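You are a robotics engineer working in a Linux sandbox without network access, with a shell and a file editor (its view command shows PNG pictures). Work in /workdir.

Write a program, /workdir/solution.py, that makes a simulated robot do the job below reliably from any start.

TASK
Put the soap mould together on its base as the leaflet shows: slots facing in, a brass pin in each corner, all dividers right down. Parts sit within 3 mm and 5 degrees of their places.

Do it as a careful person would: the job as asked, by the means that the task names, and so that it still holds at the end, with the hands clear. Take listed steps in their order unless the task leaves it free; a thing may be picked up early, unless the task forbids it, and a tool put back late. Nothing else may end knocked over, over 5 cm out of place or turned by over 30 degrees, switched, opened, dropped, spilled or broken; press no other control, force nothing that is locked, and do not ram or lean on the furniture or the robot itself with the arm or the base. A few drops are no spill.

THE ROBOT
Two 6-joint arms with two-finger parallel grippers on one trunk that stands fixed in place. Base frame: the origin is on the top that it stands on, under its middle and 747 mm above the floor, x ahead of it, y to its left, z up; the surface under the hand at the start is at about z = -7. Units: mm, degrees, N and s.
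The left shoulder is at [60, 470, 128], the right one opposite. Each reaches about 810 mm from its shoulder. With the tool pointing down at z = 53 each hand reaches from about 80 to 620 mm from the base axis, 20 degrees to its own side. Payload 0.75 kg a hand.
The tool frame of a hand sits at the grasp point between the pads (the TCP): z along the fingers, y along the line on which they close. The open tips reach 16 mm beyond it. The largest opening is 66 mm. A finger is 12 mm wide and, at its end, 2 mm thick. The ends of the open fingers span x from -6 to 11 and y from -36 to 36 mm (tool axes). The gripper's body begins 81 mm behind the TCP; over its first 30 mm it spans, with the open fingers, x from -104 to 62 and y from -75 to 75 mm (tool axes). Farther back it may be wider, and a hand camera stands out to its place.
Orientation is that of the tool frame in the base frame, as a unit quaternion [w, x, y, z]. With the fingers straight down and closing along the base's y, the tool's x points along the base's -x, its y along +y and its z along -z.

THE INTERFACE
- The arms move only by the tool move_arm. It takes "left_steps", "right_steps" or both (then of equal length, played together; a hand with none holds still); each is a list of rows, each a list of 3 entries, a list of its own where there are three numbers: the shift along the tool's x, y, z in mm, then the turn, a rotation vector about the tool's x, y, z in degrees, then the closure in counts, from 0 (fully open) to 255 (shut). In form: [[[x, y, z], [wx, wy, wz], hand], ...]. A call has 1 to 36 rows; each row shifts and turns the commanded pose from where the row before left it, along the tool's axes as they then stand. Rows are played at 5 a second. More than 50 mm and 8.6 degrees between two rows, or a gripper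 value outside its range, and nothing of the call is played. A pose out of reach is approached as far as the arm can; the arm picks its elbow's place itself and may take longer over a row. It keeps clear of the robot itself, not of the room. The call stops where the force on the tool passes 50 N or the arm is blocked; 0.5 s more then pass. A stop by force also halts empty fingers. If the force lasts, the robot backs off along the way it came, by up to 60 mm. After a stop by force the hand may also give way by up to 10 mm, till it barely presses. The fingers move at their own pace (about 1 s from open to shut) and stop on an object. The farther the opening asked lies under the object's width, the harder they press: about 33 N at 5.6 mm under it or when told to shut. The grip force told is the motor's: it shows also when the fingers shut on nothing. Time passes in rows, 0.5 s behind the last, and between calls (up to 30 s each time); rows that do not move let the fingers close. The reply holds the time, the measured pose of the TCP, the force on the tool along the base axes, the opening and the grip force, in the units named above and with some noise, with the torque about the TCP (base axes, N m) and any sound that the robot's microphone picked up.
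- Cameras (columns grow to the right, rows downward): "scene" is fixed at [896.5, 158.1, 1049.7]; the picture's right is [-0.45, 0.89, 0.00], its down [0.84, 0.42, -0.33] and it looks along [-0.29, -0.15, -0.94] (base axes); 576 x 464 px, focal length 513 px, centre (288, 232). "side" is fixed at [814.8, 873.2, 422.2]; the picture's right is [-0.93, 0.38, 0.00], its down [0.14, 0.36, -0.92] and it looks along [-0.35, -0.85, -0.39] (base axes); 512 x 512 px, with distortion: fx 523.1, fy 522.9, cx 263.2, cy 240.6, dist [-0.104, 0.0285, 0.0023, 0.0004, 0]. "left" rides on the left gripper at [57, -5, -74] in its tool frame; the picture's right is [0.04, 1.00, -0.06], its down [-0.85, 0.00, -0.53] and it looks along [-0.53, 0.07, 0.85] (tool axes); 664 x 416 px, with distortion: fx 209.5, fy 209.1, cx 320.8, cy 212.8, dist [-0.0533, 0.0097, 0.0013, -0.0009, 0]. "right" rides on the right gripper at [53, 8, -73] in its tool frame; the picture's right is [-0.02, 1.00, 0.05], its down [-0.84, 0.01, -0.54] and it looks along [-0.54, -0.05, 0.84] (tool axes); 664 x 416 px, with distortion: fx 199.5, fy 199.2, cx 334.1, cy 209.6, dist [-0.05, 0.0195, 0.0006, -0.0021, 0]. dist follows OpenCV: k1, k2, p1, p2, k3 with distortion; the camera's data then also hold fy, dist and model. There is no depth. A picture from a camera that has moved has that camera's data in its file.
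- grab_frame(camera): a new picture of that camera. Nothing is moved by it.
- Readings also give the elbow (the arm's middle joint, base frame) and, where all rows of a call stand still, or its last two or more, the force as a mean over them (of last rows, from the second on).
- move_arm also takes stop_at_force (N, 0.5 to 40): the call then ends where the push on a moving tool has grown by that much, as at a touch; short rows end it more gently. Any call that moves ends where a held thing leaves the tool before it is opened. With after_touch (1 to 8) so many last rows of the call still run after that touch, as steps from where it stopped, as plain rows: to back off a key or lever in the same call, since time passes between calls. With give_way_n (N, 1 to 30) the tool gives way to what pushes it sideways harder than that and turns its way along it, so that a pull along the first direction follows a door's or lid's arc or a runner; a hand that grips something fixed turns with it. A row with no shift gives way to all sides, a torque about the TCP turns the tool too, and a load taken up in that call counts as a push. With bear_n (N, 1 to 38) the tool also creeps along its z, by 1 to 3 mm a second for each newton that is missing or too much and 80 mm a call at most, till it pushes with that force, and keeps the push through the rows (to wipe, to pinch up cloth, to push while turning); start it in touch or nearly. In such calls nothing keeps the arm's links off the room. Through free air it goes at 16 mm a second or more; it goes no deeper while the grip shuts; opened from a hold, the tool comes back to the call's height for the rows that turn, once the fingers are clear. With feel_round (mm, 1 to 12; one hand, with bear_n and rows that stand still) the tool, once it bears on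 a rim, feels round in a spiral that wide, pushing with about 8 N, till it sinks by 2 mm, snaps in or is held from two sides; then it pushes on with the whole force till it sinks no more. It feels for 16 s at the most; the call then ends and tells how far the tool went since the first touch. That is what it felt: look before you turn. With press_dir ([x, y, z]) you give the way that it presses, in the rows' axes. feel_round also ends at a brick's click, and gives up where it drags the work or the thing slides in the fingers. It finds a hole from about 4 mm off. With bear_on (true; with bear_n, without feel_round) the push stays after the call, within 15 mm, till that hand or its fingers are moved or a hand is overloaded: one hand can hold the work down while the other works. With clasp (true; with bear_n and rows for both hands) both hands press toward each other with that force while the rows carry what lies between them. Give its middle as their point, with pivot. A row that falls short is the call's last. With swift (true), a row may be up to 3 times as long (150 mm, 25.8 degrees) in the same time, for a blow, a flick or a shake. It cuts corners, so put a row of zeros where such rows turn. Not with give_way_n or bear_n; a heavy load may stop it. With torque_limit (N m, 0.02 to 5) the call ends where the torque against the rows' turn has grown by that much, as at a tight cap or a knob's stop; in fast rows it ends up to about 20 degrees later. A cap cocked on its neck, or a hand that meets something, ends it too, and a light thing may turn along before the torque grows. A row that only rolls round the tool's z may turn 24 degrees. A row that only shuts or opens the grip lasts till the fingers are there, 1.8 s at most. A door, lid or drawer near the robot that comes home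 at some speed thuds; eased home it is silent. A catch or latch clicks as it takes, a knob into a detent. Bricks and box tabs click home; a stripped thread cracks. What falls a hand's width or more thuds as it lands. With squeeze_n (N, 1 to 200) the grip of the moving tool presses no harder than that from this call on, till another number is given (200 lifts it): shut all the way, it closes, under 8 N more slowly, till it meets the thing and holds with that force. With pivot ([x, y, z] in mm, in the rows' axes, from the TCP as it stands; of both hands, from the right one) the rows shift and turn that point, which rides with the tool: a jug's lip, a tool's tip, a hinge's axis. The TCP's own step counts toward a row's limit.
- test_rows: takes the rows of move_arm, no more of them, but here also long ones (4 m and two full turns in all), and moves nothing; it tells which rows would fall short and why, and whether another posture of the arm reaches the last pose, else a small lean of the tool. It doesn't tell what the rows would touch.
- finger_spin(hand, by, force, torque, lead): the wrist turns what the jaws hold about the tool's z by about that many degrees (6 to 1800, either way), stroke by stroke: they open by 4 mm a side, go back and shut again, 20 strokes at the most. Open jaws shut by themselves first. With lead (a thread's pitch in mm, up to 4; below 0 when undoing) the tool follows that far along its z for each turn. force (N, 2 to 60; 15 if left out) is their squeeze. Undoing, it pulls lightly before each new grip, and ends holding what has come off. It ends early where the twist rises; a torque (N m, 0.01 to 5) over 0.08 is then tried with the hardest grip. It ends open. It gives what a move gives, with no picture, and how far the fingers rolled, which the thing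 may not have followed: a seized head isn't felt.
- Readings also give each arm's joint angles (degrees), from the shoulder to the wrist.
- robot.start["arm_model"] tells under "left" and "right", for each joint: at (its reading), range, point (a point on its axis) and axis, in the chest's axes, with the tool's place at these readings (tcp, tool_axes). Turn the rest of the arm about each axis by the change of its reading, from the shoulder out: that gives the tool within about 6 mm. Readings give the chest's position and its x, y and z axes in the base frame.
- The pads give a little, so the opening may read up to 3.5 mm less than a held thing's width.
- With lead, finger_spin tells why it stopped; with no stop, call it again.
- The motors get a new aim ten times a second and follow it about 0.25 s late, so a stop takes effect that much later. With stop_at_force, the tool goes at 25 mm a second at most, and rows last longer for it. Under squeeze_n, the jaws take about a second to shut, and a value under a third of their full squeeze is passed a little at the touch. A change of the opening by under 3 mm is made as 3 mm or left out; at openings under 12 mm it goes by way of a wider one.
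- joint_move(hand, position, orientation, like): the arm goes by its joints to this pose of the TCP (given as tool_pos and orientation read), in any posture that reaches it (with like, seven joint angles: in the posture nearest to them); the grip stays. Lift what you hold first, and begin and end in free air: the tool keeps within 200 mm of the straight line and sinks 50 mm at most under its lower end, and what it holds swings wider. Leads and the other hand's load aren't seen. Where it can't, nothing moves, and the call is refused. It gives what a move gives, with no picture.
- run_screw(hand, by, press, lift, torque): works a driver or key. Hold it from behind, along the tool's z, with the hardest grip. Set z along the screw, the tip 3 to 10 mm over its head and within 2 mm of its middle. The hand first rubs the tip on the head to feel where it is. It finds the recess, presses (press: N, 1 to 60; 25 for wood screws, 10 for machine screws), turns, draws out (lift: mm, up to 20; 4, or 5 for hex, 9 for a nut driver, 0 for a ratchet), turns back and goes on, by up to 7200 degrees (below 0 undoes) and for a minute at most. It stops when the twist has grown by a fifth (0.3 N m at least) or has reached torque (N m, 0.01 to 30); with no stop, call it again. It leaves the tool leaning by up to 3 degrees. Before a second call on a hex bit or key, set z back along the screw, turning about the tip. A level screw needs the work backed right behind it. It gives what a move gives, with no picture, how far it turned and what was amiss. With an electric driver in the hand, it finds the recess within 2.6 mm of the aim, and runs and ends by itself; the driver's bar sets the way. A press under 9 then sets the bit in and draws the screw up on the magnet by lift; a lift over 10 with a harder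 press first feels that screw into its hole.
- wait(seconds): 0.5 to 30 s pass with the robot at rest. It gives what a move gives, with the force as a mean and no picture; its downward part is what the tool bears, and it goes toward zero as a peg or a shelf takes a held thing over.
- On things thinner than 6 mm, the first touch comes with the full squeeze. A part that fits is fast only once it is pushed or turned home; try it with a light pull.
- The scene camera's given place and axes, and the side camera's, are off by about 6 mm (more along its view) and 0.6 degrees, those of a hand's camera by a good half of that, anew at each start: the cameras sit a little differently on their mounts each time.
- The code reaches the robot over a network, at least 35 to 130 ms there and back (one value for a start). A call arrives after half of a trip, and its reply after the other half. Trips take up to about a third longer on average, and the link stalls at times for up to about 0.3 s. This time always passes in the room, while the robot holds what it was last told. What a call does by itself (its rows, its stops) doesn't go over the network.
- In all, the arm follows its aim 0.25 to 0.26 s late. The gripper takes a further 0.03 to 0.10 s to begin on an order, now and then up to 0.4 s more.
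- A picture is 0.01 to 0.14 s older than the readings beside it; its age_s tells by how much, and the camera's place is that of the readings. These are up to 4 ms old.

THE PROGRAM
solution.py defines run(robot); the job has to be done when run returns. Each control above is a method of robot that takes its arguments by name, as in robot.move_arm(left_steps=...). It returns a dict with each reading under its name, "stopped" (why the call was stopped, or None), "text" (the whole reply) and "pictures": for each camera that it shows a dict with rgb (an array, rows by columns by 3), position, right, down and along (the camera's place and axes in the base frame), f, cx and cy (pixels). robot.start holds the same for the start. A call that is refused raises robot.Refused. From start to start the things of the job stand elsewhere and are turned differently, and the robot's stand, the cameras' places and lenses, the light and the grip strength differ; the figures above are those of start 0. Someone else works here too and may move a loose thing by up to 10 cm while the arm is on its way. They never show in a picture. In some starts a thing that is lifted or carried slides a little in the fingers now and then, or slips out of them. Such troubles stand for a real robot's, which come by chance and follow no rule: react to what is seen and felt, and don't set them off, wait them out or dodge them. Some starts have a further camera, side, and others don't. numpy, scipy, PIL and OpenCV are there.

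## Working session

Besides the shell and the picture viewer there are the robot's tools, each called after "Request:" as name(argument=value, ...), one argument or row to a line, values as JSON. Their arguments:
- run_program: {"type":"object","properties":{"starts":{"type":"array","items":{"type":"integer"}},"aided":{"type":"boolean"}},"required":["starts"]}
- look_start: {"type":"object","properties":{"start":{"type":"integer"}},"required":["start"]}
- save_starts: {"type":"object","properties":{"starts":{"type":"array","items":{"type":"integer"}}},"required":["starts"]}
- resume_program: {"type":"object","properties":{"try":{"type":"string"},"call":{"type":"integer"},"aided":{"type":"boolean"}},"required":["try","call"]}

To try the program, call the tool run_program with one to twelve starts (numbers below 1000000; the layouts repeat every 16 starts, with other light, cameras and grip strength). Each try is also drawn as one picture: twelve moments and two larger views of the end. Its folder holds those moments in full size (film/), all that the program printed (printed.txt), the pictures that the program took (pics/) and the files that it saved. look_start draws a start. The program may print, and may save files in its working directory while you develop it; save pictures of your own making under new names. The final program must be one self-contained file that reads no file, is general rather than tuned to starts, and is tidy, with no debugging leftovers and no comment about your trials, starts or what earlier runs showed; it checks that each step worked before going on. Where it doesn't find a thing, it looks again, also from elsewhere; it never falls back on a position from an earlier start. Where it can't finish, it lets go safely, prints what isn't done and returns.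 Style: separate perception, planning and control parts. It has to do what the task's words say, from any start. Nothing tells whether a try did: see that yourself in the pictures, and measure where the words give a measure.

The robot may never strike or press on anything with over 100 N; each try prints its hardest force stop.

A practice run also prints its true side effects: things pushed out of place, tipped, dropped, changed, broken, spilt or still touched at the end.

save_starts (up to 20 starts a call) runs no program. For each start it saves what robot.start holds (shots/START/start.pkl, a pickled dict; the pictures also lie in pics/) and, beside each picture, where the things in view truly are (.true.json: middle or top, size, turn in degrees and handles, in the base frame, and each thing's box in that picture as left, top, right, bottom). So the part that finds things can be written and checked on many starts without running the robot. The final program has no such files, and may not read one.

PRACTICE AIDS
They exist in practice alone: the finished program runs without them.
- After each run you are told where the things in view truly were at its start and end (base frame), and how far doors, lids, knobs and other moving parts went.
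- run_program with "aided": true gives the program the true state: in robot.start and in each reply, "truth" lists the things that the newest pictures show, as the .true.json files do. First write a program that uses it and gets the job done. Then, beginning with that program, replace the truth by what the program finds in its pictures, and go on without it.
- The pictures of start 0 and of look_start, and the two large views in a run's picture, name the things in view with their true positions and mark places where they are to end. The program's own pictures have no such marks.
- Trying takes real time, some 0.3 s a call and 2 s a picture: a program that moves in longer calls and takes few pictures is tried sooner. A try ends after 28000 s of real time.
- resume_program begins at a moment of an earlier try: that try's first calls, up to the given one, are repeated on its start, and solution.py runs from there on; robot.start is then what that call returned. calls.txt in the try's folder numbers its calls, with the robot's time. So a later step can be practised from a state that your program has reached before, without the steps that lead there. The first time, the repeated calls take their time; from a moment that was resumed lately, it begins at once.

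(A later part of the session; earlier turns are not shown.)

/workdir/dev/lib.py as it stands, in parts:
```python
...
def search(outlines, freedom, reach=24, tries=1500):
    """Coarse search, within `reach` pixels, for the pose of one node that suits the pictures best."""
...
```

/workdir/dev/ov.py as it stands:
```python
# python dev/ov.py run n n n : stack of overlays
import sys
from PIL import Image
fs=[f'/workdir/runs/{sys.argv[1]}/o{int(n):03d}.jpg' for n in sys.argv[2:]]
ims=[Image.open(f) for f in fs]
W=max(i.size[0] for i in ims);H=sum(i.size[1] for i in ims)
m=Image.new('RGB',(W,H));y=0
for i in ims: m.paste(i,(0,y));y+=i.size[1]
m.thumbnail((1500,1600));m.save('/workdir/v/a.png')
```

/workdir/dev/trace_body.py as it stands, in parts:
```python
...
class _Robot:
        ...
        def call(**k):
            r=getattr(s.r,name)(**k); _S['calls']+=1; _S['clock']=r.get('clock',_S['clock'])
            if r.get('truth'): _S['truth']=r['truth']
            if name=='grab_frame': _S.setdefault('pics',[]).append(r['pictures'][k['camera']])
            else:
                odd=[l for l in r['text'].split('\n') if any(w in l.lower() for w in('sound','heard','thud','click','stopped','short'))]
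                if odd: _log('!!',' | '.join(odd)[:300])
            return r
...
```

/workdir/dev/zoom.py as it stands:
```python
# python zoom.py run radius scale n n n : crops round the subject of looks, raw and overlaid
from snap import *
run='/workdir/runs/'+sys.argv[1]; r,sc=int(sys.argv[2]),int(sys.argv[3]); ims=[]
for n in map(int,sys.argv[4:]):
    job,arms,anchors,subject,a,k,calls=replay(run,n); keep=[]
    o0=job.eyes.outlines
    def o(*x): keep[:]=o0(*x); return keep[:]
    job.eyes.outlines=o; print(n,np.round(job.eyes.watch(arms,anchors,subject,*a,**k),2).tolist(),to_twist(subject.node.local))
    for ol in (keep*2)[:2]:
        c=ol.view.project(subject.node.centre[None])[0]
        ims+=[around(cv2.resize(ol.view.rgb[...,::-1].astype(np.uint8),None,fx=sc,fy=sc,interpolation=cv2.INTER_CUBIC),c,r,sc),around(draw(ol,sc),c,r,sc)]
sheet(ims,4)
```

```bash
cd /workdir
awk '($1>=365 && $1<=440) || ($1>=565 && $1<=665)' runs/023_start21/log.txt | grep -v -E 'known|FOLLOW|FIND|moved ev|missing' | awk '/\. aim/{l=$0;next}{if(l && /failed/)print l; l=""; print}' | cut -c1-150
```

```text
 365   740    o067 ev 0.85 0.90 d [0.2 -0.1 0.5 0.5 -0.4 -0.5] r 0
 365   740 DELIVER left
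 365   740  INSERT left seat(pin 121,74)
 367   750   POST_WATCHER left seat(pin 121,74)
 368   756     dist [144, 196] q [-40.5 53.2 43.6 -70.8 69.0 90.5]
 370   756   o068 ev 0.73 0.71 d [0.3 0.2 1.9 0.9 -0.3 0.7] r 4 1 rel [2.4 -3.2 65.5 0.4 0.2 0.0]
 370   756   ENTER [0.0 0.0] 1
 376   761    o069 ev 0.69 0.69 d [0.2 0.0 -0.1 0.9 -0.3 0.5] r 5 1 rel [0.1 1.3 58.4 0.5 -0.3 -0.0]
 379   766    . aim [0.3 -0.2 44.8] err [-0.4 1.9 8.5 0.9 -0.0 0.1]
 379   766     failed
 382   768   o070 ev 0.68 0.69 d [-0.1 0.1 0.2 0.5 0.4 0.2] r 5 1 rel [-0.8 0.4 59.4 0.3 0.5 -0.0]
 382   768   ENTER [0.0 0.0] -1
 385   770    o071 ev 0.68 0.68 d [-0.1 0.0 0.2 0.4 0.7 0.1] r 6 2 rel [0.0 -1.9 55.3 -0.9 0.2 0.0]
 391   775    o072 ev 0.72 0.69 d [0.1 0.1 -0.1 0.4 -0.5 0.1] r 7 2 rel [0.7 -0.2 57.4 0.4 -0.4 -0.0]
 394   780    . aim [0.1 -0.1 44.6] err [-0.8 2.1 8.1 1.0 0.1 0.1]
 394   780     failed
 397   782   o073 ev 0.77 0.70 d [0.1 -0.1 -0.3 0.5 -0.3 0.3] r 7 2 rel [-0.5 1.4 61.0 1.3 -0.1 -0.0]
 397   782   ENTER [0.0 1.4] 1
 403   787    o074 ev 0.67 0.68 d [-0.0 0.0 0.3 0.6 0.2 0.2] r 8 2 rel [0.7 1.2 57.7 -0.0 -0.0 -0.0]
 405   791    . aim [-0.7 1.3 46.3] err [1.6 0.6 5.7 0.5 -0.6 0.1]
 405   791     failed
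 408   792   o075 ev 0.74 0.68 d [-0.2 0.0 0.1 0.5 0.5 0.2] r 8 2 rel [0.6 0.0 59.2 -0.4 -0.3 0.0]
 408   792   ENTER [0.0 -1.4] -1
 414   797    o076 ev 0.68 0.68 d [0.3 0.0 -0.4 -0.1 -0.7 -0.0] r 9 3 rel [0.3 -1.2 58.5 0.7 -0.3 -0.0]
 416   801    . aim [0.0 -0.6 46.0] err [0.0 2.5 5.0 0.8 -0.4 0.3]
 416   801     failed
 419   803   o077 ev 0.72 0.68 d [-0.1 -0.0 0.0 0.5 0.0 0.2] r 10 3 rel [1.9 0.7 58.7 0.4 -0.3 0.0]
 419   803   TROUBLE the pin does not go in
 421   807 TAKE_STOCK
 430   836 DELIVER left
 430   836  INSERT left seat(pin 121,74)
 432   848   POST_WATCHER left seat(pin 121,74) 90
 433   853     dist [147, 198] q [-41.1 47.6 53.7 -72.6 61.5 92.5]
 435   853   o079 ev 0.81 0.64 d [0.5 -0.5 -1.0 -17.2 -0.3 -6.8] r 6 1 rel [-3.2 -4.9 67.8 0.3 -0.0 0.0]
 435   853   POST_WATCHER left seat(pin 121,74)
 436   860     dist [151, 208] q [-41.1 47.6 53.7 -72.6 61.5 92.5]
 438   860   o080 ev 0.68 0.57 d [-0.9 0.1 1.9 -0.1 1.4 -0.1] r 4 1 rel [-1.3 -3.0 68.8 -0.9 0.7 0.0]
 438   860   ENTER [0.0 0.0] 1
 438   860    TROUBLE the pin has turned in the fingers
 440   864 TAKE_STOCK
 565  1149   o103 ev 0.94 0.92 d [-0.4 -0.0 -0.1 0.2 0.1 -0.0] r 2
 565  1149 DELIVER right
 565  1149  INSERT right seat(pin 121,74)
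 566  1155   POST_WATCHER right seat(pin 121,74) 90
 567  1161     dist [219, 238] q [46.4 38.7 44.8 -0.3 96.4 -152.7]
 569  1161   o104 ev 0.59 0.79 d [1.6 0.3 -3.0 5.6 -0.8 -0.4] r 1 1 rel [-2.9 -4.9 72.0 -5.7 -0.9 -0.0]
 569  1161   POST_WATCHER right seat(pin 121,74)
 570  1166     dist [219, 282] q [46.4 38.7 44.8 -0.3 96.4 -152.7]
 572  1166   o105 ev 0.71 0.63 d [-0.6 -0.0 0.3 0.1 -2.4 -0.1] r 1 1 rel [0.4 -5.1 71.8 -5.8 -3.3 -0.2]
 572  1166   ENTER [1.4 0.0] 1
 575  1168    o106 ev 0.59 0.61 d [-0.0 -0.1 0.3 -0.1 0.3 -0.1] r 1 1 rel [1.6 0.0 57.8 -0.1 0.3 -0.0]
 578  1173    . aim [1.5 -0.4 44.8] err [-2.7 1.3 7.8 -0.2 1.0 -0.4]
 578  1173     failed
 581  1175   o107 ev 0.56 0.61 d [-0.0 -0.0 0.1 0.0 -1.4 -0.1] r 1 1 rel [2.2 -1.3 59.5 -0.5 -0.9 0.0]
 581  1175   ENTER [-1.4 0.0] -1
 584  1176    o108 ev 0.58 0.61 d [0.0 -0.1 0.0 -0.3 0.5 -0.0] r 1 1 rel [-1.5 0.1 58.2 0.3 0.4 -0.0]
 587  1182    . aim [0.0 -0.0 44.7] err [-2.2 1.0 7.9 -0.2 0.8 -0.2]
 587  1182     failed
 590  1183   o109 ev 0.59 0.61 d [0.1 0.1 -0.2 0.1 -0.5 -0.0] r 1 1 rel [0.4 0.2 55.7 -0.3 -0.4 -0.0]
 590  1183   ENTER [1.6 1.6] 1
 593  1185    o110 ev 0.54 0.60 d [0.0 0.0 -0.1 -0.1 -0.2 -0.1] r 1 1 rel [2.6 1.3 58.7 0.1 -0.1 0.0]
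 596  1190    . aim [0.6 1.0 44.9] err [-1.4 0.6 7.7 -0.0 0.7 0.1]
 596  1190     failed
 599  1192   o111 ev 0.59 0.60 d [0.1 -0.1 -0.1 0.0 -2.0 -0.0] r 1 1 rel [3.9 1.0 54.7 0.0 -2.2 0.0]
 599  1192   ENTER [0.0 0.0] -1
 602  1194    o112 ev 0.57 0.60 d [-0.2 -0.0 0.4 0.0 0.1 -0.1] r 1 1 rel [0.4 0.1 56.8 -0.0 -0.1 0.0]
 605  1198    . aim [0.4 0.1 44.7] err [-3.3 0.9 7.8 -0.0 1.0 0.0]
 605  1198     failed
 608  1200   o113 ev 0.59 0.60 d [-0.0 -0.1 0.1 -0.1 -2.1 -0.1] r 1 1 rel [0.7 -0.3 60.1 -0.4 -1.2 -0.0]
 608  1200   TROUBLE the pin does not go in
 610  1204 TAKE_STOCK
 620  1239 DELIVER right
 620  1239  INSERT right seat(pin 121,74)
 622  1250   POST_WATCHER right seat(pin 121,74) 90
 623  1256     dist [231, 226] q [43.5 28.9 61.0 5.9 80.4 114.5]
 625  1256   o115 ev 0.73 0.70 d [0.0 0.2 0.2 -7.2 0.2 -1.5] r 2 1 rel [-9.1 0.3 78.7 -1.1 8.4 0.1]
 625  1256   POST_WATCHER right seat(pin 121,74)
 626  1263     dist [230, 286] q [43.5 28.9 61.0 5.9 80.4 114.5]
 628  1263   o116 ev 0.52 0.76 d [-0.5 -0.1 0.7 -0.3 -0.3 -0.0] r 2 2 rel [-9.2 1.1 77.6 -0.8 8.8 0.1]
 628  1263   ENTER [-1.6 -1.6] 1
 634  1270    o117 ev 0.65 0.72 d [0.0 -0.0 -0.2 -0.6 -1.8 -0.0] r 2 2 rel [-1.6 1.7 54.4 2.0 0.2 -0.0]
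 638  1272    o118 ev 0.65 0.73 d [0.0 0.1 -0.1 -0.5 0.4 -0.0] r 2 2 rel [-2.4 -1.9 55.9 -0.2 0.7 0.0]
 642  1276    o119 ev 0.65 0.73 d [-0.1 0.1 0.0 -0.2 -0.3 0.0] r 2 2 rel [-1.1 0.0 41.9 0.4 -0.1 0.0]
 642  1276   WORK_DOWN
 650  1288   PRESS_HOME
 651  1292    press -4.00 moved [0.3 -0.2 -0.2]
 653  1292    o120 ev 0.65 0.66 d [-0.4 0.1 0.3 0.0 -0.0 0.0] r 1 2 rel [-0.6 0.4 2.2 0.2 -0.1 0.0]
 654  1296    press -9.00 moved [0.1 -0.0 -0.1]
 656  1296    o121 ev 0.64 0.66 d [0.1 0.3 0.5 0.0 -0.0 0.0] r 1 2 rel [-0.9 0.2 2.8 0.1 -0.0 0.0]
 657  1300    press -16.00 moved [0.1 -0.3 -0.1]
 659  1300    o122 ev 0.65 0.66 d [0.1 0.1 0.2 -0.0 -0.0 0.0] r 1 2 rel [-1.0 0.2 2.9 0.2 -0.0 -0.0]
 663  1304   o123 ev 0.91 0.69 d [-0.8 0.5 -1.9 0.0 -0.0 -0.0] r 2 2 rel [-0.4 -0.5 1.1 -0.0 -0.0 0.0]
 664  1311 FETCH long divider
 664  1311  PICK cost 0.7
 664  1311   PICK right long divider@[455.7 -251.0 29.6] g(pad[-43.8 0.0 28.2] z[0.5 0.0 -0.9] x[-0.9 0.0 -0.5] w3.9)
```

```bash
cd /workdir/dev && export OMP_NUM_THREADS=1 OPENBLAS_NUM_THREADS=1 && python zoom.py 023_start21 60 3 68 79 104 115
```

```text
68 [0.73, 0.71] [  62.0   -0.2   32.0   49.0 -102.3  -34.3]
79 [0.81, 0.64] [  62.4   -0.3   31.2   36.0 -106.7  -25.1]
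104 [0.59, 0.79] [  3.9  -6.0  67.3   0.7 179.0   9.0]
115 [0.73, 0.7] [  -4.6    2.1   68.1 -122.1  125.4  -11.1]
```

View /workdir/v/a.png

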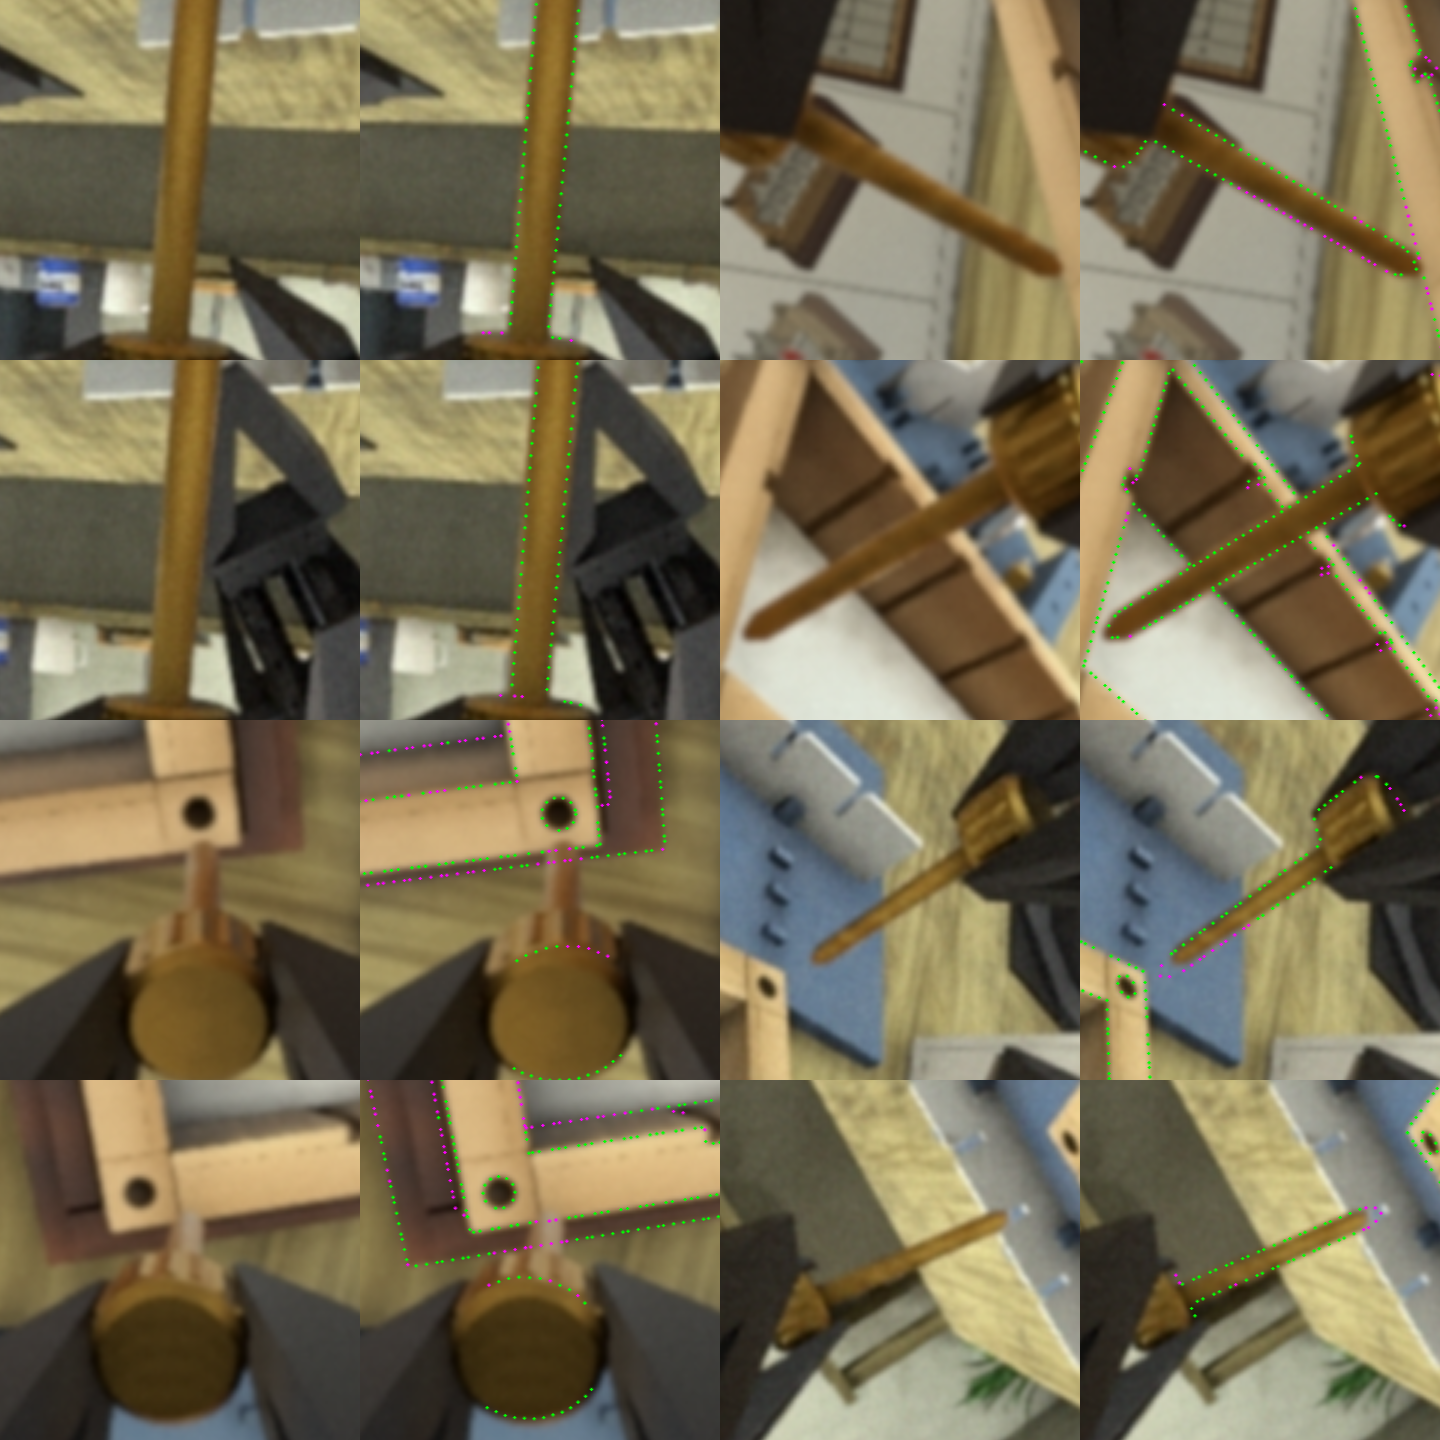

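```bash
cd /workdir && python dev/ov.py 023_start21 69 76; awk '($1>=440 && $1<=565)' runs/023_start21/log.txt | grep -v -E 'known|FOLLOW|FIND|moved ev|\. aim' | cut -c1-140
```

```text
 440   864 TAKE_STOCK
 449   893  o081 missing []
 449   893 DELIVER left
 449   893  INSERT left seat(pin -121,74)
 451   906   POST_WATCHER left seat(pin -121,74)
 452   912     dist [148, 237] q [-44.1 52.7 44.6 56.5 23.3 -61.3]
 454   912   o082 ev 0.75 0.76 d [-0.8 -0.1 -2.5 0.3 1.2 0.3] r 1 1 rel [4.7 -1.9 70.4 -0.4 -0.9 -0.0]
 454   912   ENTER [0.0 0.0] 1
 460   917    o083 ev 0.74 0.75 d [0.2 0.0 -0.3 0.4 -0.4 0.1] r 1 1 rel [-0.4 0.8 58.8 0.7 0.3 -0.0]
 464   920    o084 ev 0.76 0.75 d [-0.0 0.0 0.1 0.4 -0.4 0.1] r 1 1 rel [-0.4 -0.2 58.4 0.4 0.3 0.0]
 470   926    o085 ev 0.74 0.75 d [-0.2 -0.0 0.1 0.2 -2.2 0.2] r 1 1 rel [-1.3 1.6 42.1 1.5 2.0 -0.0]
 470   926   WORK_DOWN
 481   940    o086 ev 0.66 0.71 d [-0.6 0.2 -0.6 -0.0 0.0 -0.0] r 1 2 rel [-0.4 -0.5 12.5 -0.1 -0.0 -0.0]
 484   945   PRESS_HOME
 485   948    press -4.00 moved [-0.2 0.1 -0.3]
 487   948    o087 ev 0.54 0.72 d [0.5 0.2 -1.6 -0.0 -0.0 0.0] r 1 2 rel [-0.9 0.0 -1.2 0.0 -0.0 0.0]
 491   953   o088 ev 0.72 0.77 d [-0.3 -0.4 1.3 -0.0 -0.0 0.0] r 1 2 rel [-0.5 0.4 0.2 0.0 0.0 0.0]
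 492   958 FETCH pin
 492   958  PICK cost 4.6
 492   958   PICK right pin@[814.7 -498.6 21.0] g(pad[-0.1 0.0 13.2] z[0.3 0.0 1.0] x[-1.0 -0.0 0.3] w5.5)
 495   974    o089 ev 0.00 0.00 d [-0.0 0.0 -0.0 0.0 -0.0 0.0] r 0
 495   974    TROUBLE the pin is not seen where it should be
 497   978 TAKE_STOCK
 505  1006  o090 missing []
 505  1006 FETCH pin
 505  1006  PICK cost 0.6
 505  1006   PICK left pin@[570.5 281.6 43.6] g(pad[0.0 0.0 62.5] z[-0.6 0.0 -0.8] x[0.8 -0.0 -0.6] w17.7)
 508  1019    o091 ev 0.01 0.76 d [-0.0 0.1 -0.0 -2.5 -0.3 -0.0] r 1
 508  1019    TROUBLE the pin is not seen where it should be
 510  1024 TAKE_STOCK
 519  1052  o092 missing []
 519  1052 FETCH pin
 519  1052  PICK cost 0.0
 519  1052   PICK left cross divider@[518.7 313.0 38.3] g(pad[0.0 0.0 46.7] z[-0.0 0.0 -1.0] x[1.0 -0.0 -0.0] w3.9)
 521  1065    o093 ev 0.80 0.79 d [-0.2 0.1 0.1 0.1 0.3 0.1] r 1
 523  1067    o094 ev 0.77 0.78 d [0.1 -0.2 0.0 -0.0 -0.1 0.0] r 0
 526  1071    TAKE cross divider@[518.6 312.9 38.4] g(pad[0.0 0.0 46.7] z[-0.0 0.0 -1.0] x[1.0 -0.0 -0.0] w3.9)
 527  1073      width 2.80 inhand [-0.0 0.0 0.7 0.0 0.1 0.0]
 529  1076    o095 ev 0.82 0.83 d [0.1 -0.1 -0.7 -0.1 1.2 -0.2] r 1
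 529  1076 PUT_DOWN left [260.0 330.0 -3.1]/120/0
 531  1088  o096 ev 0.85 0.82 d [0.4 -0.1 -0.5 -0.1 0.9 -0.0] r 0
 540  1100  o097 ev 0.86 0.81 d [1.0 -1.1 0.0 -0.1 0.1 -0.1] r 1
 540  1100 FETCH pin
 540  1100  PICK cost 5.2
 540  1100   PICK left pin@[556.5 329.5 17.0] g(pad[3.4 0.0 26.4] z[-1.0 0.0 0.3] x[0.3 0.0 1.0] w5.5)
 542  1110    o098 ev 0.73 0.73 d [-0.5 -0.5 -0.1 0.2 0.1 -0.4] r 1
 547  1116    o099 ev 0.79 0.74 d [-0.0 0.4 -0.0 -0.2 0.0 -0.6] r 1
 549  1119    TAKE pin@[555.9 329.4 16.9] g(pad[3.4 0.0 26.4] z[-1.0 0.0 0.3] x[0.3 0.0 1.0] w5.5)
 550  1120      width 4.30 inhand [0.2 0.0 0.1 0.0 -0.0 0.0]
 552  1123    o100 ev 0.88 0.90 d [-0.0 -0.4 2.8 0.1 0.0 0.1] r 1
 552  1123 DELIVER left
 552  1123  HAND_OVER left right [459.7 32.1 158.6]/120/76 g(pad[0.0 0.0 62.5] z[0.0 0.0 -1.0] x[-1.0 0.0 -0.0] w17.7)
 556  1134   o101 ev 0.82 0.83 d [-0.1 0.1 1.3 0.1 0.4 -0.0] r 2 2
 559  1136   o102 ev 0.86 0.87 d [-0.3 0.2 1.0 0.2 1.8 -0.4] r 2 2
 560  1138   TAKE pin@[452.3 1.9 164.7] g(pad[0.0 0.0 62.5] z[0.0 0.0 -1.0] x[-1.0 0.0 -0.0] w17.7)
 561  1140     width 16.00 inhand [0.3 0.0 -0.2 0.0 -0.2 0.0]
 565  1149   o103 ev 0.94 0.92 d [-0.4 -0.0 -0.1 0.2 0.1 -0.0] r 2
 565  1149 DELIVER right
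 565  1149  INSERT right seat(pin 121,74)
```

View /workdir/v/a.png

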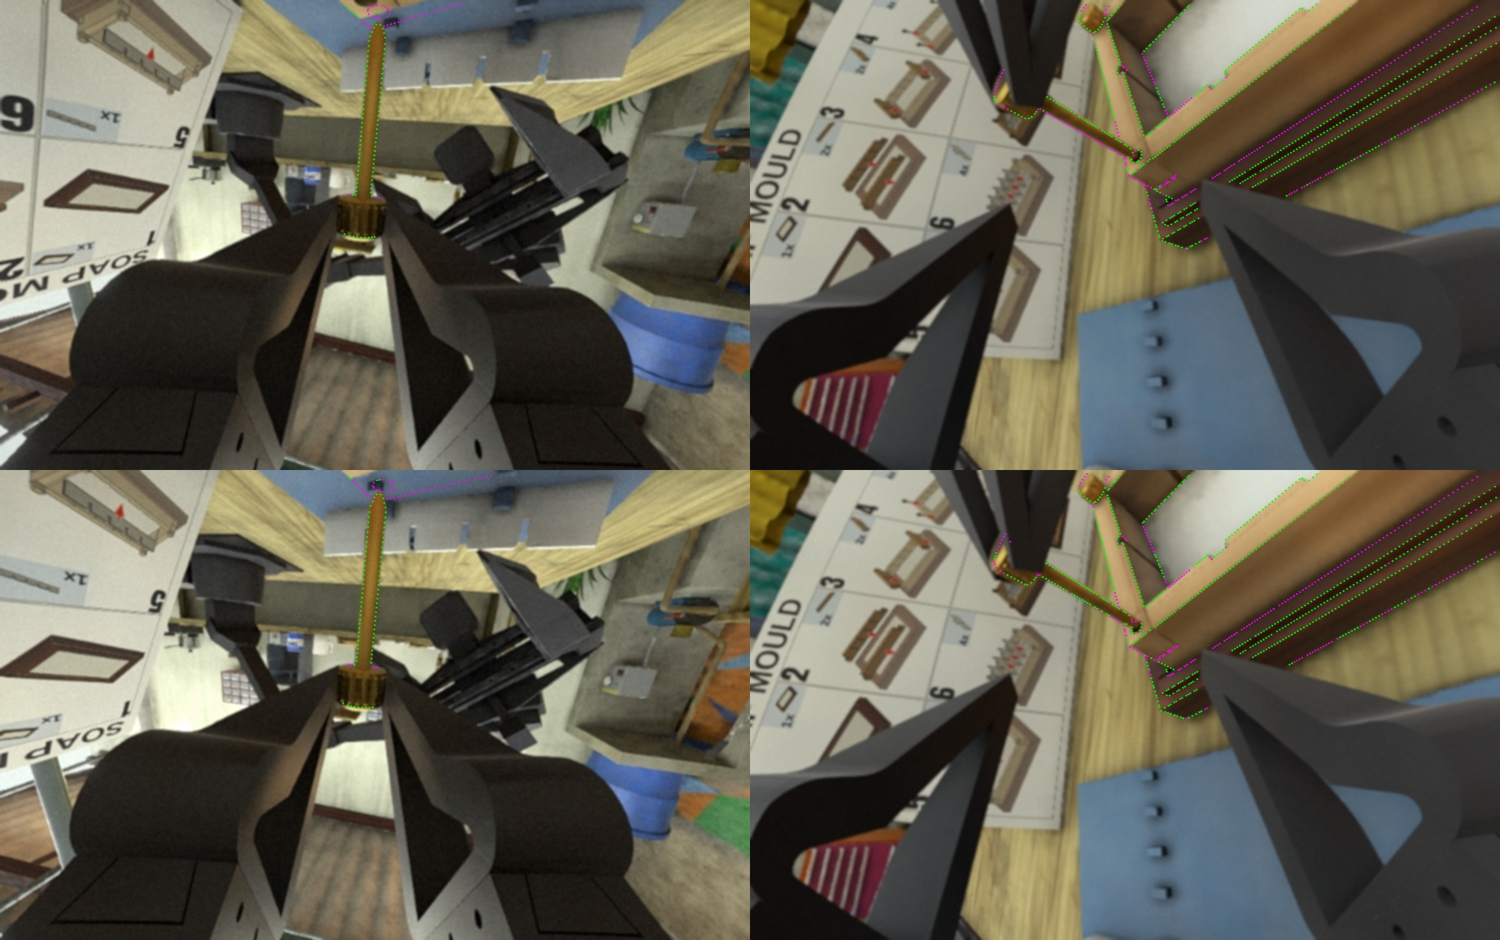

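```bash
cd /workdir && cat > dev/st_enter.py <<'E'
import sys,re,glob,numpy as np
kind=sys.argv[1]
for pat in sys.argv[2:]:
  for f in sorted(glob.glob(f'/workdir/runs/{pat}_start*/log.txt')):
    on=False;cur=None
    for l in open(f):
        if ' INSERT ' in l: on=kind in l
        if not on: continue
        if ' ENTER ' in l: cur=[];last=[];end=int(l.split()[-1]);call=l.split()[0]
        elif cur is not None:
            if '. aim' in l:
                a,e=[np.array(list(map(float,x.split()))) for x in re.findall(r'\[([^\]]*)\]',l)[:2]]
                cur.append('%4.1f/%4.1f,%4.1f,%4.1f'%(a[0]*end,(a[0]+e[0])*end,a[1]+e[1],a[2]+e[2]))
            elif re.search(r' o\d\d\d ev',l): last=cur;cur=[];look=l
            else:
                d,rel=[np.array(list(map(float,x.split()))) for x in re.findall(r'\[([^\]]*)\]',look)[:2]]
                print(f.split('/')[-2].replace('_start','_'),call.rjust(4),'|'.join(last),'d %.1f x %.1f'%(d[4],rel[0]*end),'OK' if 'WORK' in l else 'FAIL');cur=None
E
python dev/st_enter.py 'short wall' 021 023 | cut -c1-190
```

```text
021_19  175 -2.3/-2.4,-1.0,20.0| 1.9/ 0.7,-2.7,21.0| 2.6/ 0.5,-0.6,16.2| 3.0/ 1.4,-1.8,14.9| 0.9/ 0.8,-1.4,10.5| 0.0/-0.5,-0.9, 6.8 d 0.2 x -0.6 FAIL
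021_19  226 -2.2/-1.1,-1.6,21.6| 1.4/ 0.1,-1.6,21.3| 2.6/ 1.2,-1.6,21.2| 2.8/ 1.3,-0.2,16.6| 0.9/ 0.2,-1.7,11.9| 0.4/ 0.2,-1.8, 7.9 d -0.1 x 0.4 FAIL
021_24  342 -2.5/-4.6, 0.2,33.7|-2.5/-0.7,-6.3,18.7|-2.5/-1.2,-4.0,21.4|-2.5/-2.0,-3.5,23.4 d -13.5 x 4.3 FAILTraceback (most recent call last):
  File "/workdir/dev/st_enter.py", line 16, in <module>
    d,rel=[np.array(list(map(float,x.split()))) for x in re.findall(r'\[([^\]]*)\]',look)[:2]]
    ^^^^^
ValueError: not enough values to unpack (expected 2, got 1)
```

```bash
cd /workdir && sed -n 60,319p src/e_finding.py
```

```text
    def at(self, image, points):
        """An image's values at these points, and what this picture's word counts for there."""
        pixels, distance = self.view.project(points), length(points - self.view.eye)
        shown = self.view.sees(pixels) & (lookup(self.depth, pixels) > distance - 6)
        return lookup(image, pixels), shown * np.minimum(1, 1.3 * self.view.focal[0] / distance) ** 2


def looks_like(tones, material):
    return np.exp(-((((tones - tone(PALETTE[material, 0])) / TONE_SPREAD[material]) ** 2).sum(-1) / 4) ** 2)


def face_merit(scans, posture, spots):
    """For each spot, how much the pictures look like the face's colour within an edge all round."""
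    probes, edge = posture.probes()
    points = apply(spots, probes)
    total, seen = np.zeros((2, len(spots), len(edge)))
    for scan in scans:
        (inside, outside), (weight, _) = (np.split(a, 2, 1) for a in scan.at(scan.view.tone, points))
        step = length(inside - outside) if posture.material != WHITE else (inside - outside)[..., 0]
        total += weight * looks_like(inside, posture.material) * np.clip(step / 0.25, 0, 1) ** 2
        seen += weight
    merit = total / np.maximum(seen, 0.15)
    weakest = np.minimum(merit[:, edge == 0].mean(1), merit[:, edge == 2].mean(1))
    overall = total.sum(1) / np.maximum(seen, 0.15).sum(1)
    return (overall + weakest) / 2 if posture.kind in SLABS else overall


def face_edges(scan, posture, level):
    """The straight edges, laid on a level, that have the face's colour on their left."""
    ends = scan.view.on_level(scan.view.segments, level).reshape(-1, 2, 3)
    ends = ends[((ends[..., :2] > WORKSPACE[0]) & (ends[..., :2] < WORKSPACE[1])).all((1, 2))]
    ends = np.vstack([ends, ends[:, ::-1]])
    tones, weight = scan.at(scan.view.tone, ends.mean(1) + 2.5 * np.cross(UP, unit(ends[:, 1] - ends[:, 0])))
    worth = looks_like(tones, posture.material) * np.sqrt(weight) * np.minimum(length(ends[:, 1] - ends[:, 0]), 50)
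    return ends[np.argsort(-worth)[:min(100, np.sum(worth > 8))]]


def face_spots(scans, posture, level, count):
    """The likeliest spots for a face, grown from the straight edges in the pictures."""
    rng = np.random.default_rng(0)
    ends = np.vstack([face_edges(scan, posture, level + posture.face[0, 2]) for scan in scans])
    x, y, _ = (ends[:, 1] - ends[:, 0]).T
    spots = []
    for k in range(1 if posture.kind in SLABS else 2):
        for share in (0, 0.5, 1):
            anchor = posture.face[k] + share * (posture.face[k + 1] - posture.face[k])
            spots.append(move(ends[:, 0] + share * (ends[:, 1] - ends[:, 0]))
                         @ turn('z', np.degrees(np.arctan2(y, x)) - 90 * k) @ move(-anchor))
    spots = np.concatenate(spots)
    if not len(spots):
        return []
    spots = spots[distinct(spots, face_merit(scans, posture, spots), 5 * count + 10, 8)]
    for spread in ((30, 2, 1.5), (12, 3, 1.5), (5, 1.2, 0.8), (2, 0.6, 0.4)):
        x, y, yaw = (rng.normal(size=(50, 3)) * spread * (rng.random((50, 3)) < 0.6) * (np.arange(50) > 0)[:, None]).T
        trials = spots[:, None] @ shift(x, y) @ turn('z', yaw)
        merit = face_merit(scans, posture, trials.reshape(-1, 4, 4)).reshape(len(spots), -1)
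        spots = trials[np.arange(len(spots)), merit.argmax(1)]
    return [(merit[k].max(), spots[k]) for k in distinct(spots, merit.max(1), count, 12)]


def distinct(spots, merit, count, gap):
    """The indices of the best spots that do not lie on one another."""
    merit, chosen = merit.copy(), []
    while len(chosen) < count and merit.max() >= 0:
        chosen.append(merit.argmax())
        relative = inverse(spots[chosen[-1]]) @ spots
        near = (np.abs(relative[:, :2, 3]) < (4 * gap, gap)).all(1)
        merit[near & (np.abs(wrap(heading(relative), 180)) < gap)] = -1
    return chosen


def rough_scale(views, table):
    """The size of the parts, going by the base's white liner."""
    scales, scans = np.arange(0.9, 1.11, 0.025), [Scan(view, []) for view in views]
    merits = [sum(merit for merit, _ in face_spots(scans, postures(BASE, k)[0], table, 1)) for k in scales]
    return scales[np.argmax(merits)]


def leaflet_pose(scan, table):
    """The likeliest pose for the leaflet and its merit, going by the two rows of four drawings on it."""
    rng = np.random.default_rng(0)
    x, y = combinations(np.arange(4) * 100 - 157, (65, 198))
    inked, blank = [(-25, 0), (25, 0), (0, -16), (0, 14)], [(-28, -44), (0, -50), (28, -50), (-22, 50)]
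    probes = np.c_[x, y][:, None] + (inked + blank)
    probes = apply(turn('x', LEAFLET_SLOPE), np.c_[probes.reshape(-1, 2), np.zeros(64)])
    ink = cv2.blur(cv2.morphologyEx(scan.view.tone[..., 0], cv2.MORPH_OPEN, np.ones((5, 5))), (5, 5))

    def drawn(poses):
        light, weight = (a.reshape(-1, 8, 2, 4) for a in scan.at(ink, apply(poses, probes)))
        darker = np.median(light[:, :, 1], (1, 2))[:, None, None, None] - light
        likely = np.stack([np.clip(darker[:, :, 0] / 0.25, 0, 1), np.exp(-(darker[:, :, 1] / 0.15) ** 2)], 2)
        return np.where(weight > 0, likely, 0.55).mean(3).prod(2).mean(1)

    x, y, yaw = combinations(np.arange(100, 500, 10), np.arange(-550, 550, 16), np.arange(30, 150, 6))
    trials = shift(x, y, table) @ turn('z', yaw)
    for spread in (8, 4, 2, 0):
        merit = in_batches(drawn, trials, 2000)
        best = trials[np.argsort(-merit)[:40]]
        x, y, yaw = rng.normal(size=(3, 2000)) * spread
        trials = np.repeat(best, 50, 0) @ shift(x, y) @ turn('z', yaw / 3)
    return merit.max(), best[0]


def pin_poses(scans, world, count):
    """The likeliest poses for pins: a yellow blob in all pictures, with a yellow streak from it."""
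    grid = np.stack(np.meshgrid(*(np.arange(a, b, 4.0) for a, b in WORKSPACE.T), [0.0], indexing='ij'), -1)[:, :, 0]
    levels = world.table + world.scale * np.array([9, 21, 33, 45, 57, 69, 78, 87])
    total, seen = np.zeros((2, len(levels)) + grid.shape[:2], np.float32)
    for scan, (k, level) in itertools.product(scans, enumerate(levels)):
        yellow, weight = scan.at(scan.yellow, grid + level * UP)
        core = cv2.morphologyEx(yellow.clip(0), cv2.MORPH_OPEN, np.ones((3, 3)))
        blob = cv2.blur(cv2.morphologyEx(core, cv2.MORPH_TOPHAT, np.ones((9, 9))), (3, 3))
        total[k] += weight * np.tanh(blob / 0.35) ** 2
        seen[k] += weight
    merit, poses = total / (seen + 0.4), []
    for _ in range(count):
        k, i, j = np.unravel_index(merit.argmax(), merit.shape)
        merit[max(k - 2, 0):k + 3, max(i - 4, 0):i + 5, max(j - 4, 0):j + 5] = 0
        poses.append(pin_near(scans, world, grid[i, j] + levels[k] * UP))
    return poses


def pin_near(scans, world, head):
    """The merit and the pose of the likeliest pin with its head near a point."""
    rng = np.random.default_rng(0)
    heads, axes = np.tile(head, (600, 1)), unit(rng.normal(size=(600, 3)))
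    behind = np.array([-4, 0, 4, 14, 22, 30, 38, 46, 56]) * world.scale
    across = np.where(behind < 5, [[-14], [-5], [5], [14]], [[-7], [-0.5], [0.5], [7]]) * world.scale
    for spread in (4.0, 3.0, 3.0, 2.0, 1.0, 0.5):
        line = heads[:, None] - behind[:, None] * axes[:, None]
        total, seen = np.zeros((2,) + line.shape[:2])
        for scan in scans:
            side = unit(np.cross(axes, heads - scan.view.eye))
            yellow, weight = scan.at(scan.yellow, line[:, None] + across[..., None] * side[:, None, None])
            ridge = yellow[:, 1:3].min(1) - np.maximum(yellow[:, ::3].max(1), -0.4 * (behind > 5))
            total += weight[:, 1:3].min(1) * np.tanh(np.maximum(ridge, 0) / 0.3) ** 2
            seen += weight[:, 1:3].min(1)
        merit = ((total + 0.08) / (seen + 0.3)).mean(1) * (line[:, -1, 2] > world.table - 2)
        best = np.repeat(np.argsort(-merit * (heads[:, 2] > world.table + 5))[:15], 20)
        jitter = rng.normal(size=(2, 300, 3)) * spread * (np.arange(300) > 0)[:, None]
        heads, axes = heads[best] + jitter[0], unit(axes[best] + jitter[1] / 35)
    return merit.max(), [move(heads[0]) @ align(UP, axes[0]) @ shift(z=-HEAD_MIDDLE * world.scale)]


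def exposure(view, points, bodies):
    """The share of these points that a camera has in free sight."""
    depth = cast(bodies, view.eye, unit(points - view.eye))[0]
    return np.mean(view.sees(view.project(points)) & (depth > length(points - view.eye) - 4))


def best_views(views, bodies, body, count):
    """The views that show most of a body."""
    points = apply(body.pose, body.shape.edge_points[0][::12])
    sizes = [exposure(view, points, bodies) * view.focal[0] / length(body.centre - view.eye) for view in views]
    return [views[k] for k in np.argsort(sizes)[::-1][:count] if sizes[k] > 0.05]


def evidence(outlines, body):
    """How well the pictures bear out a body's edges, from 0 to 1; its weakest stretch counts extra."""
    support = np.concatenate([o.support()[o.of(body)] for o in outlines] + [[]])
    if len(support) < 8:
        return 0.0
    local = apply(inverse(body.pose), np.vstack([o.points[o.of(body)] for o in outlines]))
    stretches = np.array_split(support[np.argsort(local[:, 2 if body.kind == PIN else 0])], 5)
    return 0.6 * support.mean() + 0.4 * min(stretch.mean() for stretch in stretches)


def relocate(draw, freedom, jumps):
    """Fits a body anew from each of several starts, and leaves it where the evidence is clearly best."""
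    body = freedom.node
    home = best = body.local
    most = evidence(draw(), body) + 0.1
    for jump in jumps:
        freedom.restart(home @ freedom.offset @ from_twist(jump) @ inverse(freedom.offset))
        search(draw(), freedom)
        outlines = draw()
        refine(outlines, [freedom])
        merit = evidence(outlines, body) * min(1, sum(map(len, outlines)) / 40)
        if merit > most:
            best, most = body.local, merit
    freedom.restart(best)


def leaning(body, spread):
    """The freedom of an upright pin, which stands in a hole and can only lean; None for anything else."""
    if body.kind == PIN and angle_between(body.pose[:3, 2], UP) < 10:
        return Freedom(body, (0.5, 0.5, 0.4, spread, spread, 0.01), body.pose)
    return None


def examine(views, bodies, body, freedom=None):
    """Fits a body to the pictures and gives the evidence for it."""
    views, bodies = best_views(views, bodies, body, 5), bodies + [body]
    tilt = 0.1 if body.kind in THICKNESS else 5
    spread = (4, 4, 1.5, tilt, tilt if body.kind == PIN else tilt / 5, 2)
    freedom = freedom or leaning(body, 2.5) or Freedom(body, spread)
    for widths in ((3, 2), (1.5, 1.0, 0.8)):
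        outlines = [Outline(view, bodies, [body], spacing=2.5) for view in views]
        refine(outlines, [freedom], widths)
    return evidence(outlines, body)


def slot_side(views, bodies, wall):
    """How much more the wall's +y side shows dark slots than its other side does."""
    scale = wall.shape.high[2] / WALL_TOP
    x, k = combinations(SLOTS if wall.kind == LONG_WALL else [0], range(5))
    spots = np.c_[x, np.array([(8.3, 16), (8.3, 24), (8.3, 32), (8.3, 38), (6.2, 46.3)])[k]] * scale
    total, seen = np.zeros((2, 2))
    for view, (side, sign) in itertools.product(views, enumerate((1, -1))):
        points = apply(wall.pose, spots * (1, sign, 1) + np.outer((-9, 9, -1.5, 0, 1.5), (1, 0, 0))[:, None])
        pixels, sight = view.project(points), (points - view.eye).reshape(-1, 3)
        free = (cast(bodies, view.eye, unit(sight))[0] > length(sight) - 0.3).reshape(5, -1)
        weight = (free & view.sees(pixels)).all(0) * np.minimum(length(pixels[1] - pixels[0]) / 18, 1) ** 2
        light = lookup(view.tone, pixels)[..., 0]
        total[side] += weight @ np.tanh((light[:2].min(0) - light[2:].min(0)) / 0.25).clip(0)
        seen[side] += weight.sum()
    return -np.diff((total + 0.3) / (seen + 1))[0]


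def plausible(body, world):
    """Whether a body rests on something, and not where another one or the table is known to be."""
    points = apply(body.pose, body.shape.edge_points[0][::5])
    nearest = lowest = points[:, 2].min() - world.table
    for other in world.bodies:
        gaps = other.shape.distance(apply(inverse(other.pose), points))
        same_sort = (other.kind in THICKNESS) == (body.kind in THICKNESS)
        if np.mean(gaps < -4) > (0.5 if body.kind == PIN else 0.1) or (same_sort and np.mean(gaps < 2.5) > 0.3):
            return False
        nearest = min(nearest, gaps.min())
    return lowest > -7 and nearest < 9


def find(kind, count, views, world, fallen=False):
    """Up to so many further things of a kind, which are added to the world."""
    scans = [Scan(view, world.bodies) for view in views]
    if kind == PIN:
        holes = [board.pose @ move(spot * world.scale) for board in world.of_kind(PIN_BOARD) for spot in PIN_STOCK]
        holes += [seat.pose for seat in world.free_seats(PIN) if seat.tries]
        guesses = [(1, [pose]) for pose in holes] + pin_poses(scans, world, 14)
    else:
        posture = postures(kind, world.scale)[fallen]
        levels = [0] if kind in THICKNESS else [0, THICKNESS[PIN_BOARD], THICKNESS[BASE] + LINER_TOP]
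        guesses = [(merit, spot @ posture.poses) for level in levels
                   for merit, spot in face_spots(scans, posture, world.table + level * world.scale, 12)]
    found, failures, needed = [], 0, 0.25 if kind in THICKNESS else 0.33 if kind in WALLS else 0.42
    for merit, poses in sorted(guesses, key=lambda guess: -guess[0]):
        if len(found) == count or failures > 12 or merit < 0.12:
            break
        rivals = [Node(kind, pose, world.shapes[kind]) for pose in poses]
        rivals = [rival for rival in rivals if plausible(rival, world)]
        if rivals:
            scores = [examine(views, world.bodies, rival) for rival in rivals]
            body = rivals[int(np.argmax(scores))]
            if max(scores) > needed and plausible(body, world):
                backward = kind in WALLS and slot_side(views, world.bodies + [body], body) < 0
                found.append(world.add(kind, body.pose @ turn('z', 180 * backward)))
            else:
                failures += 1
    return found
```

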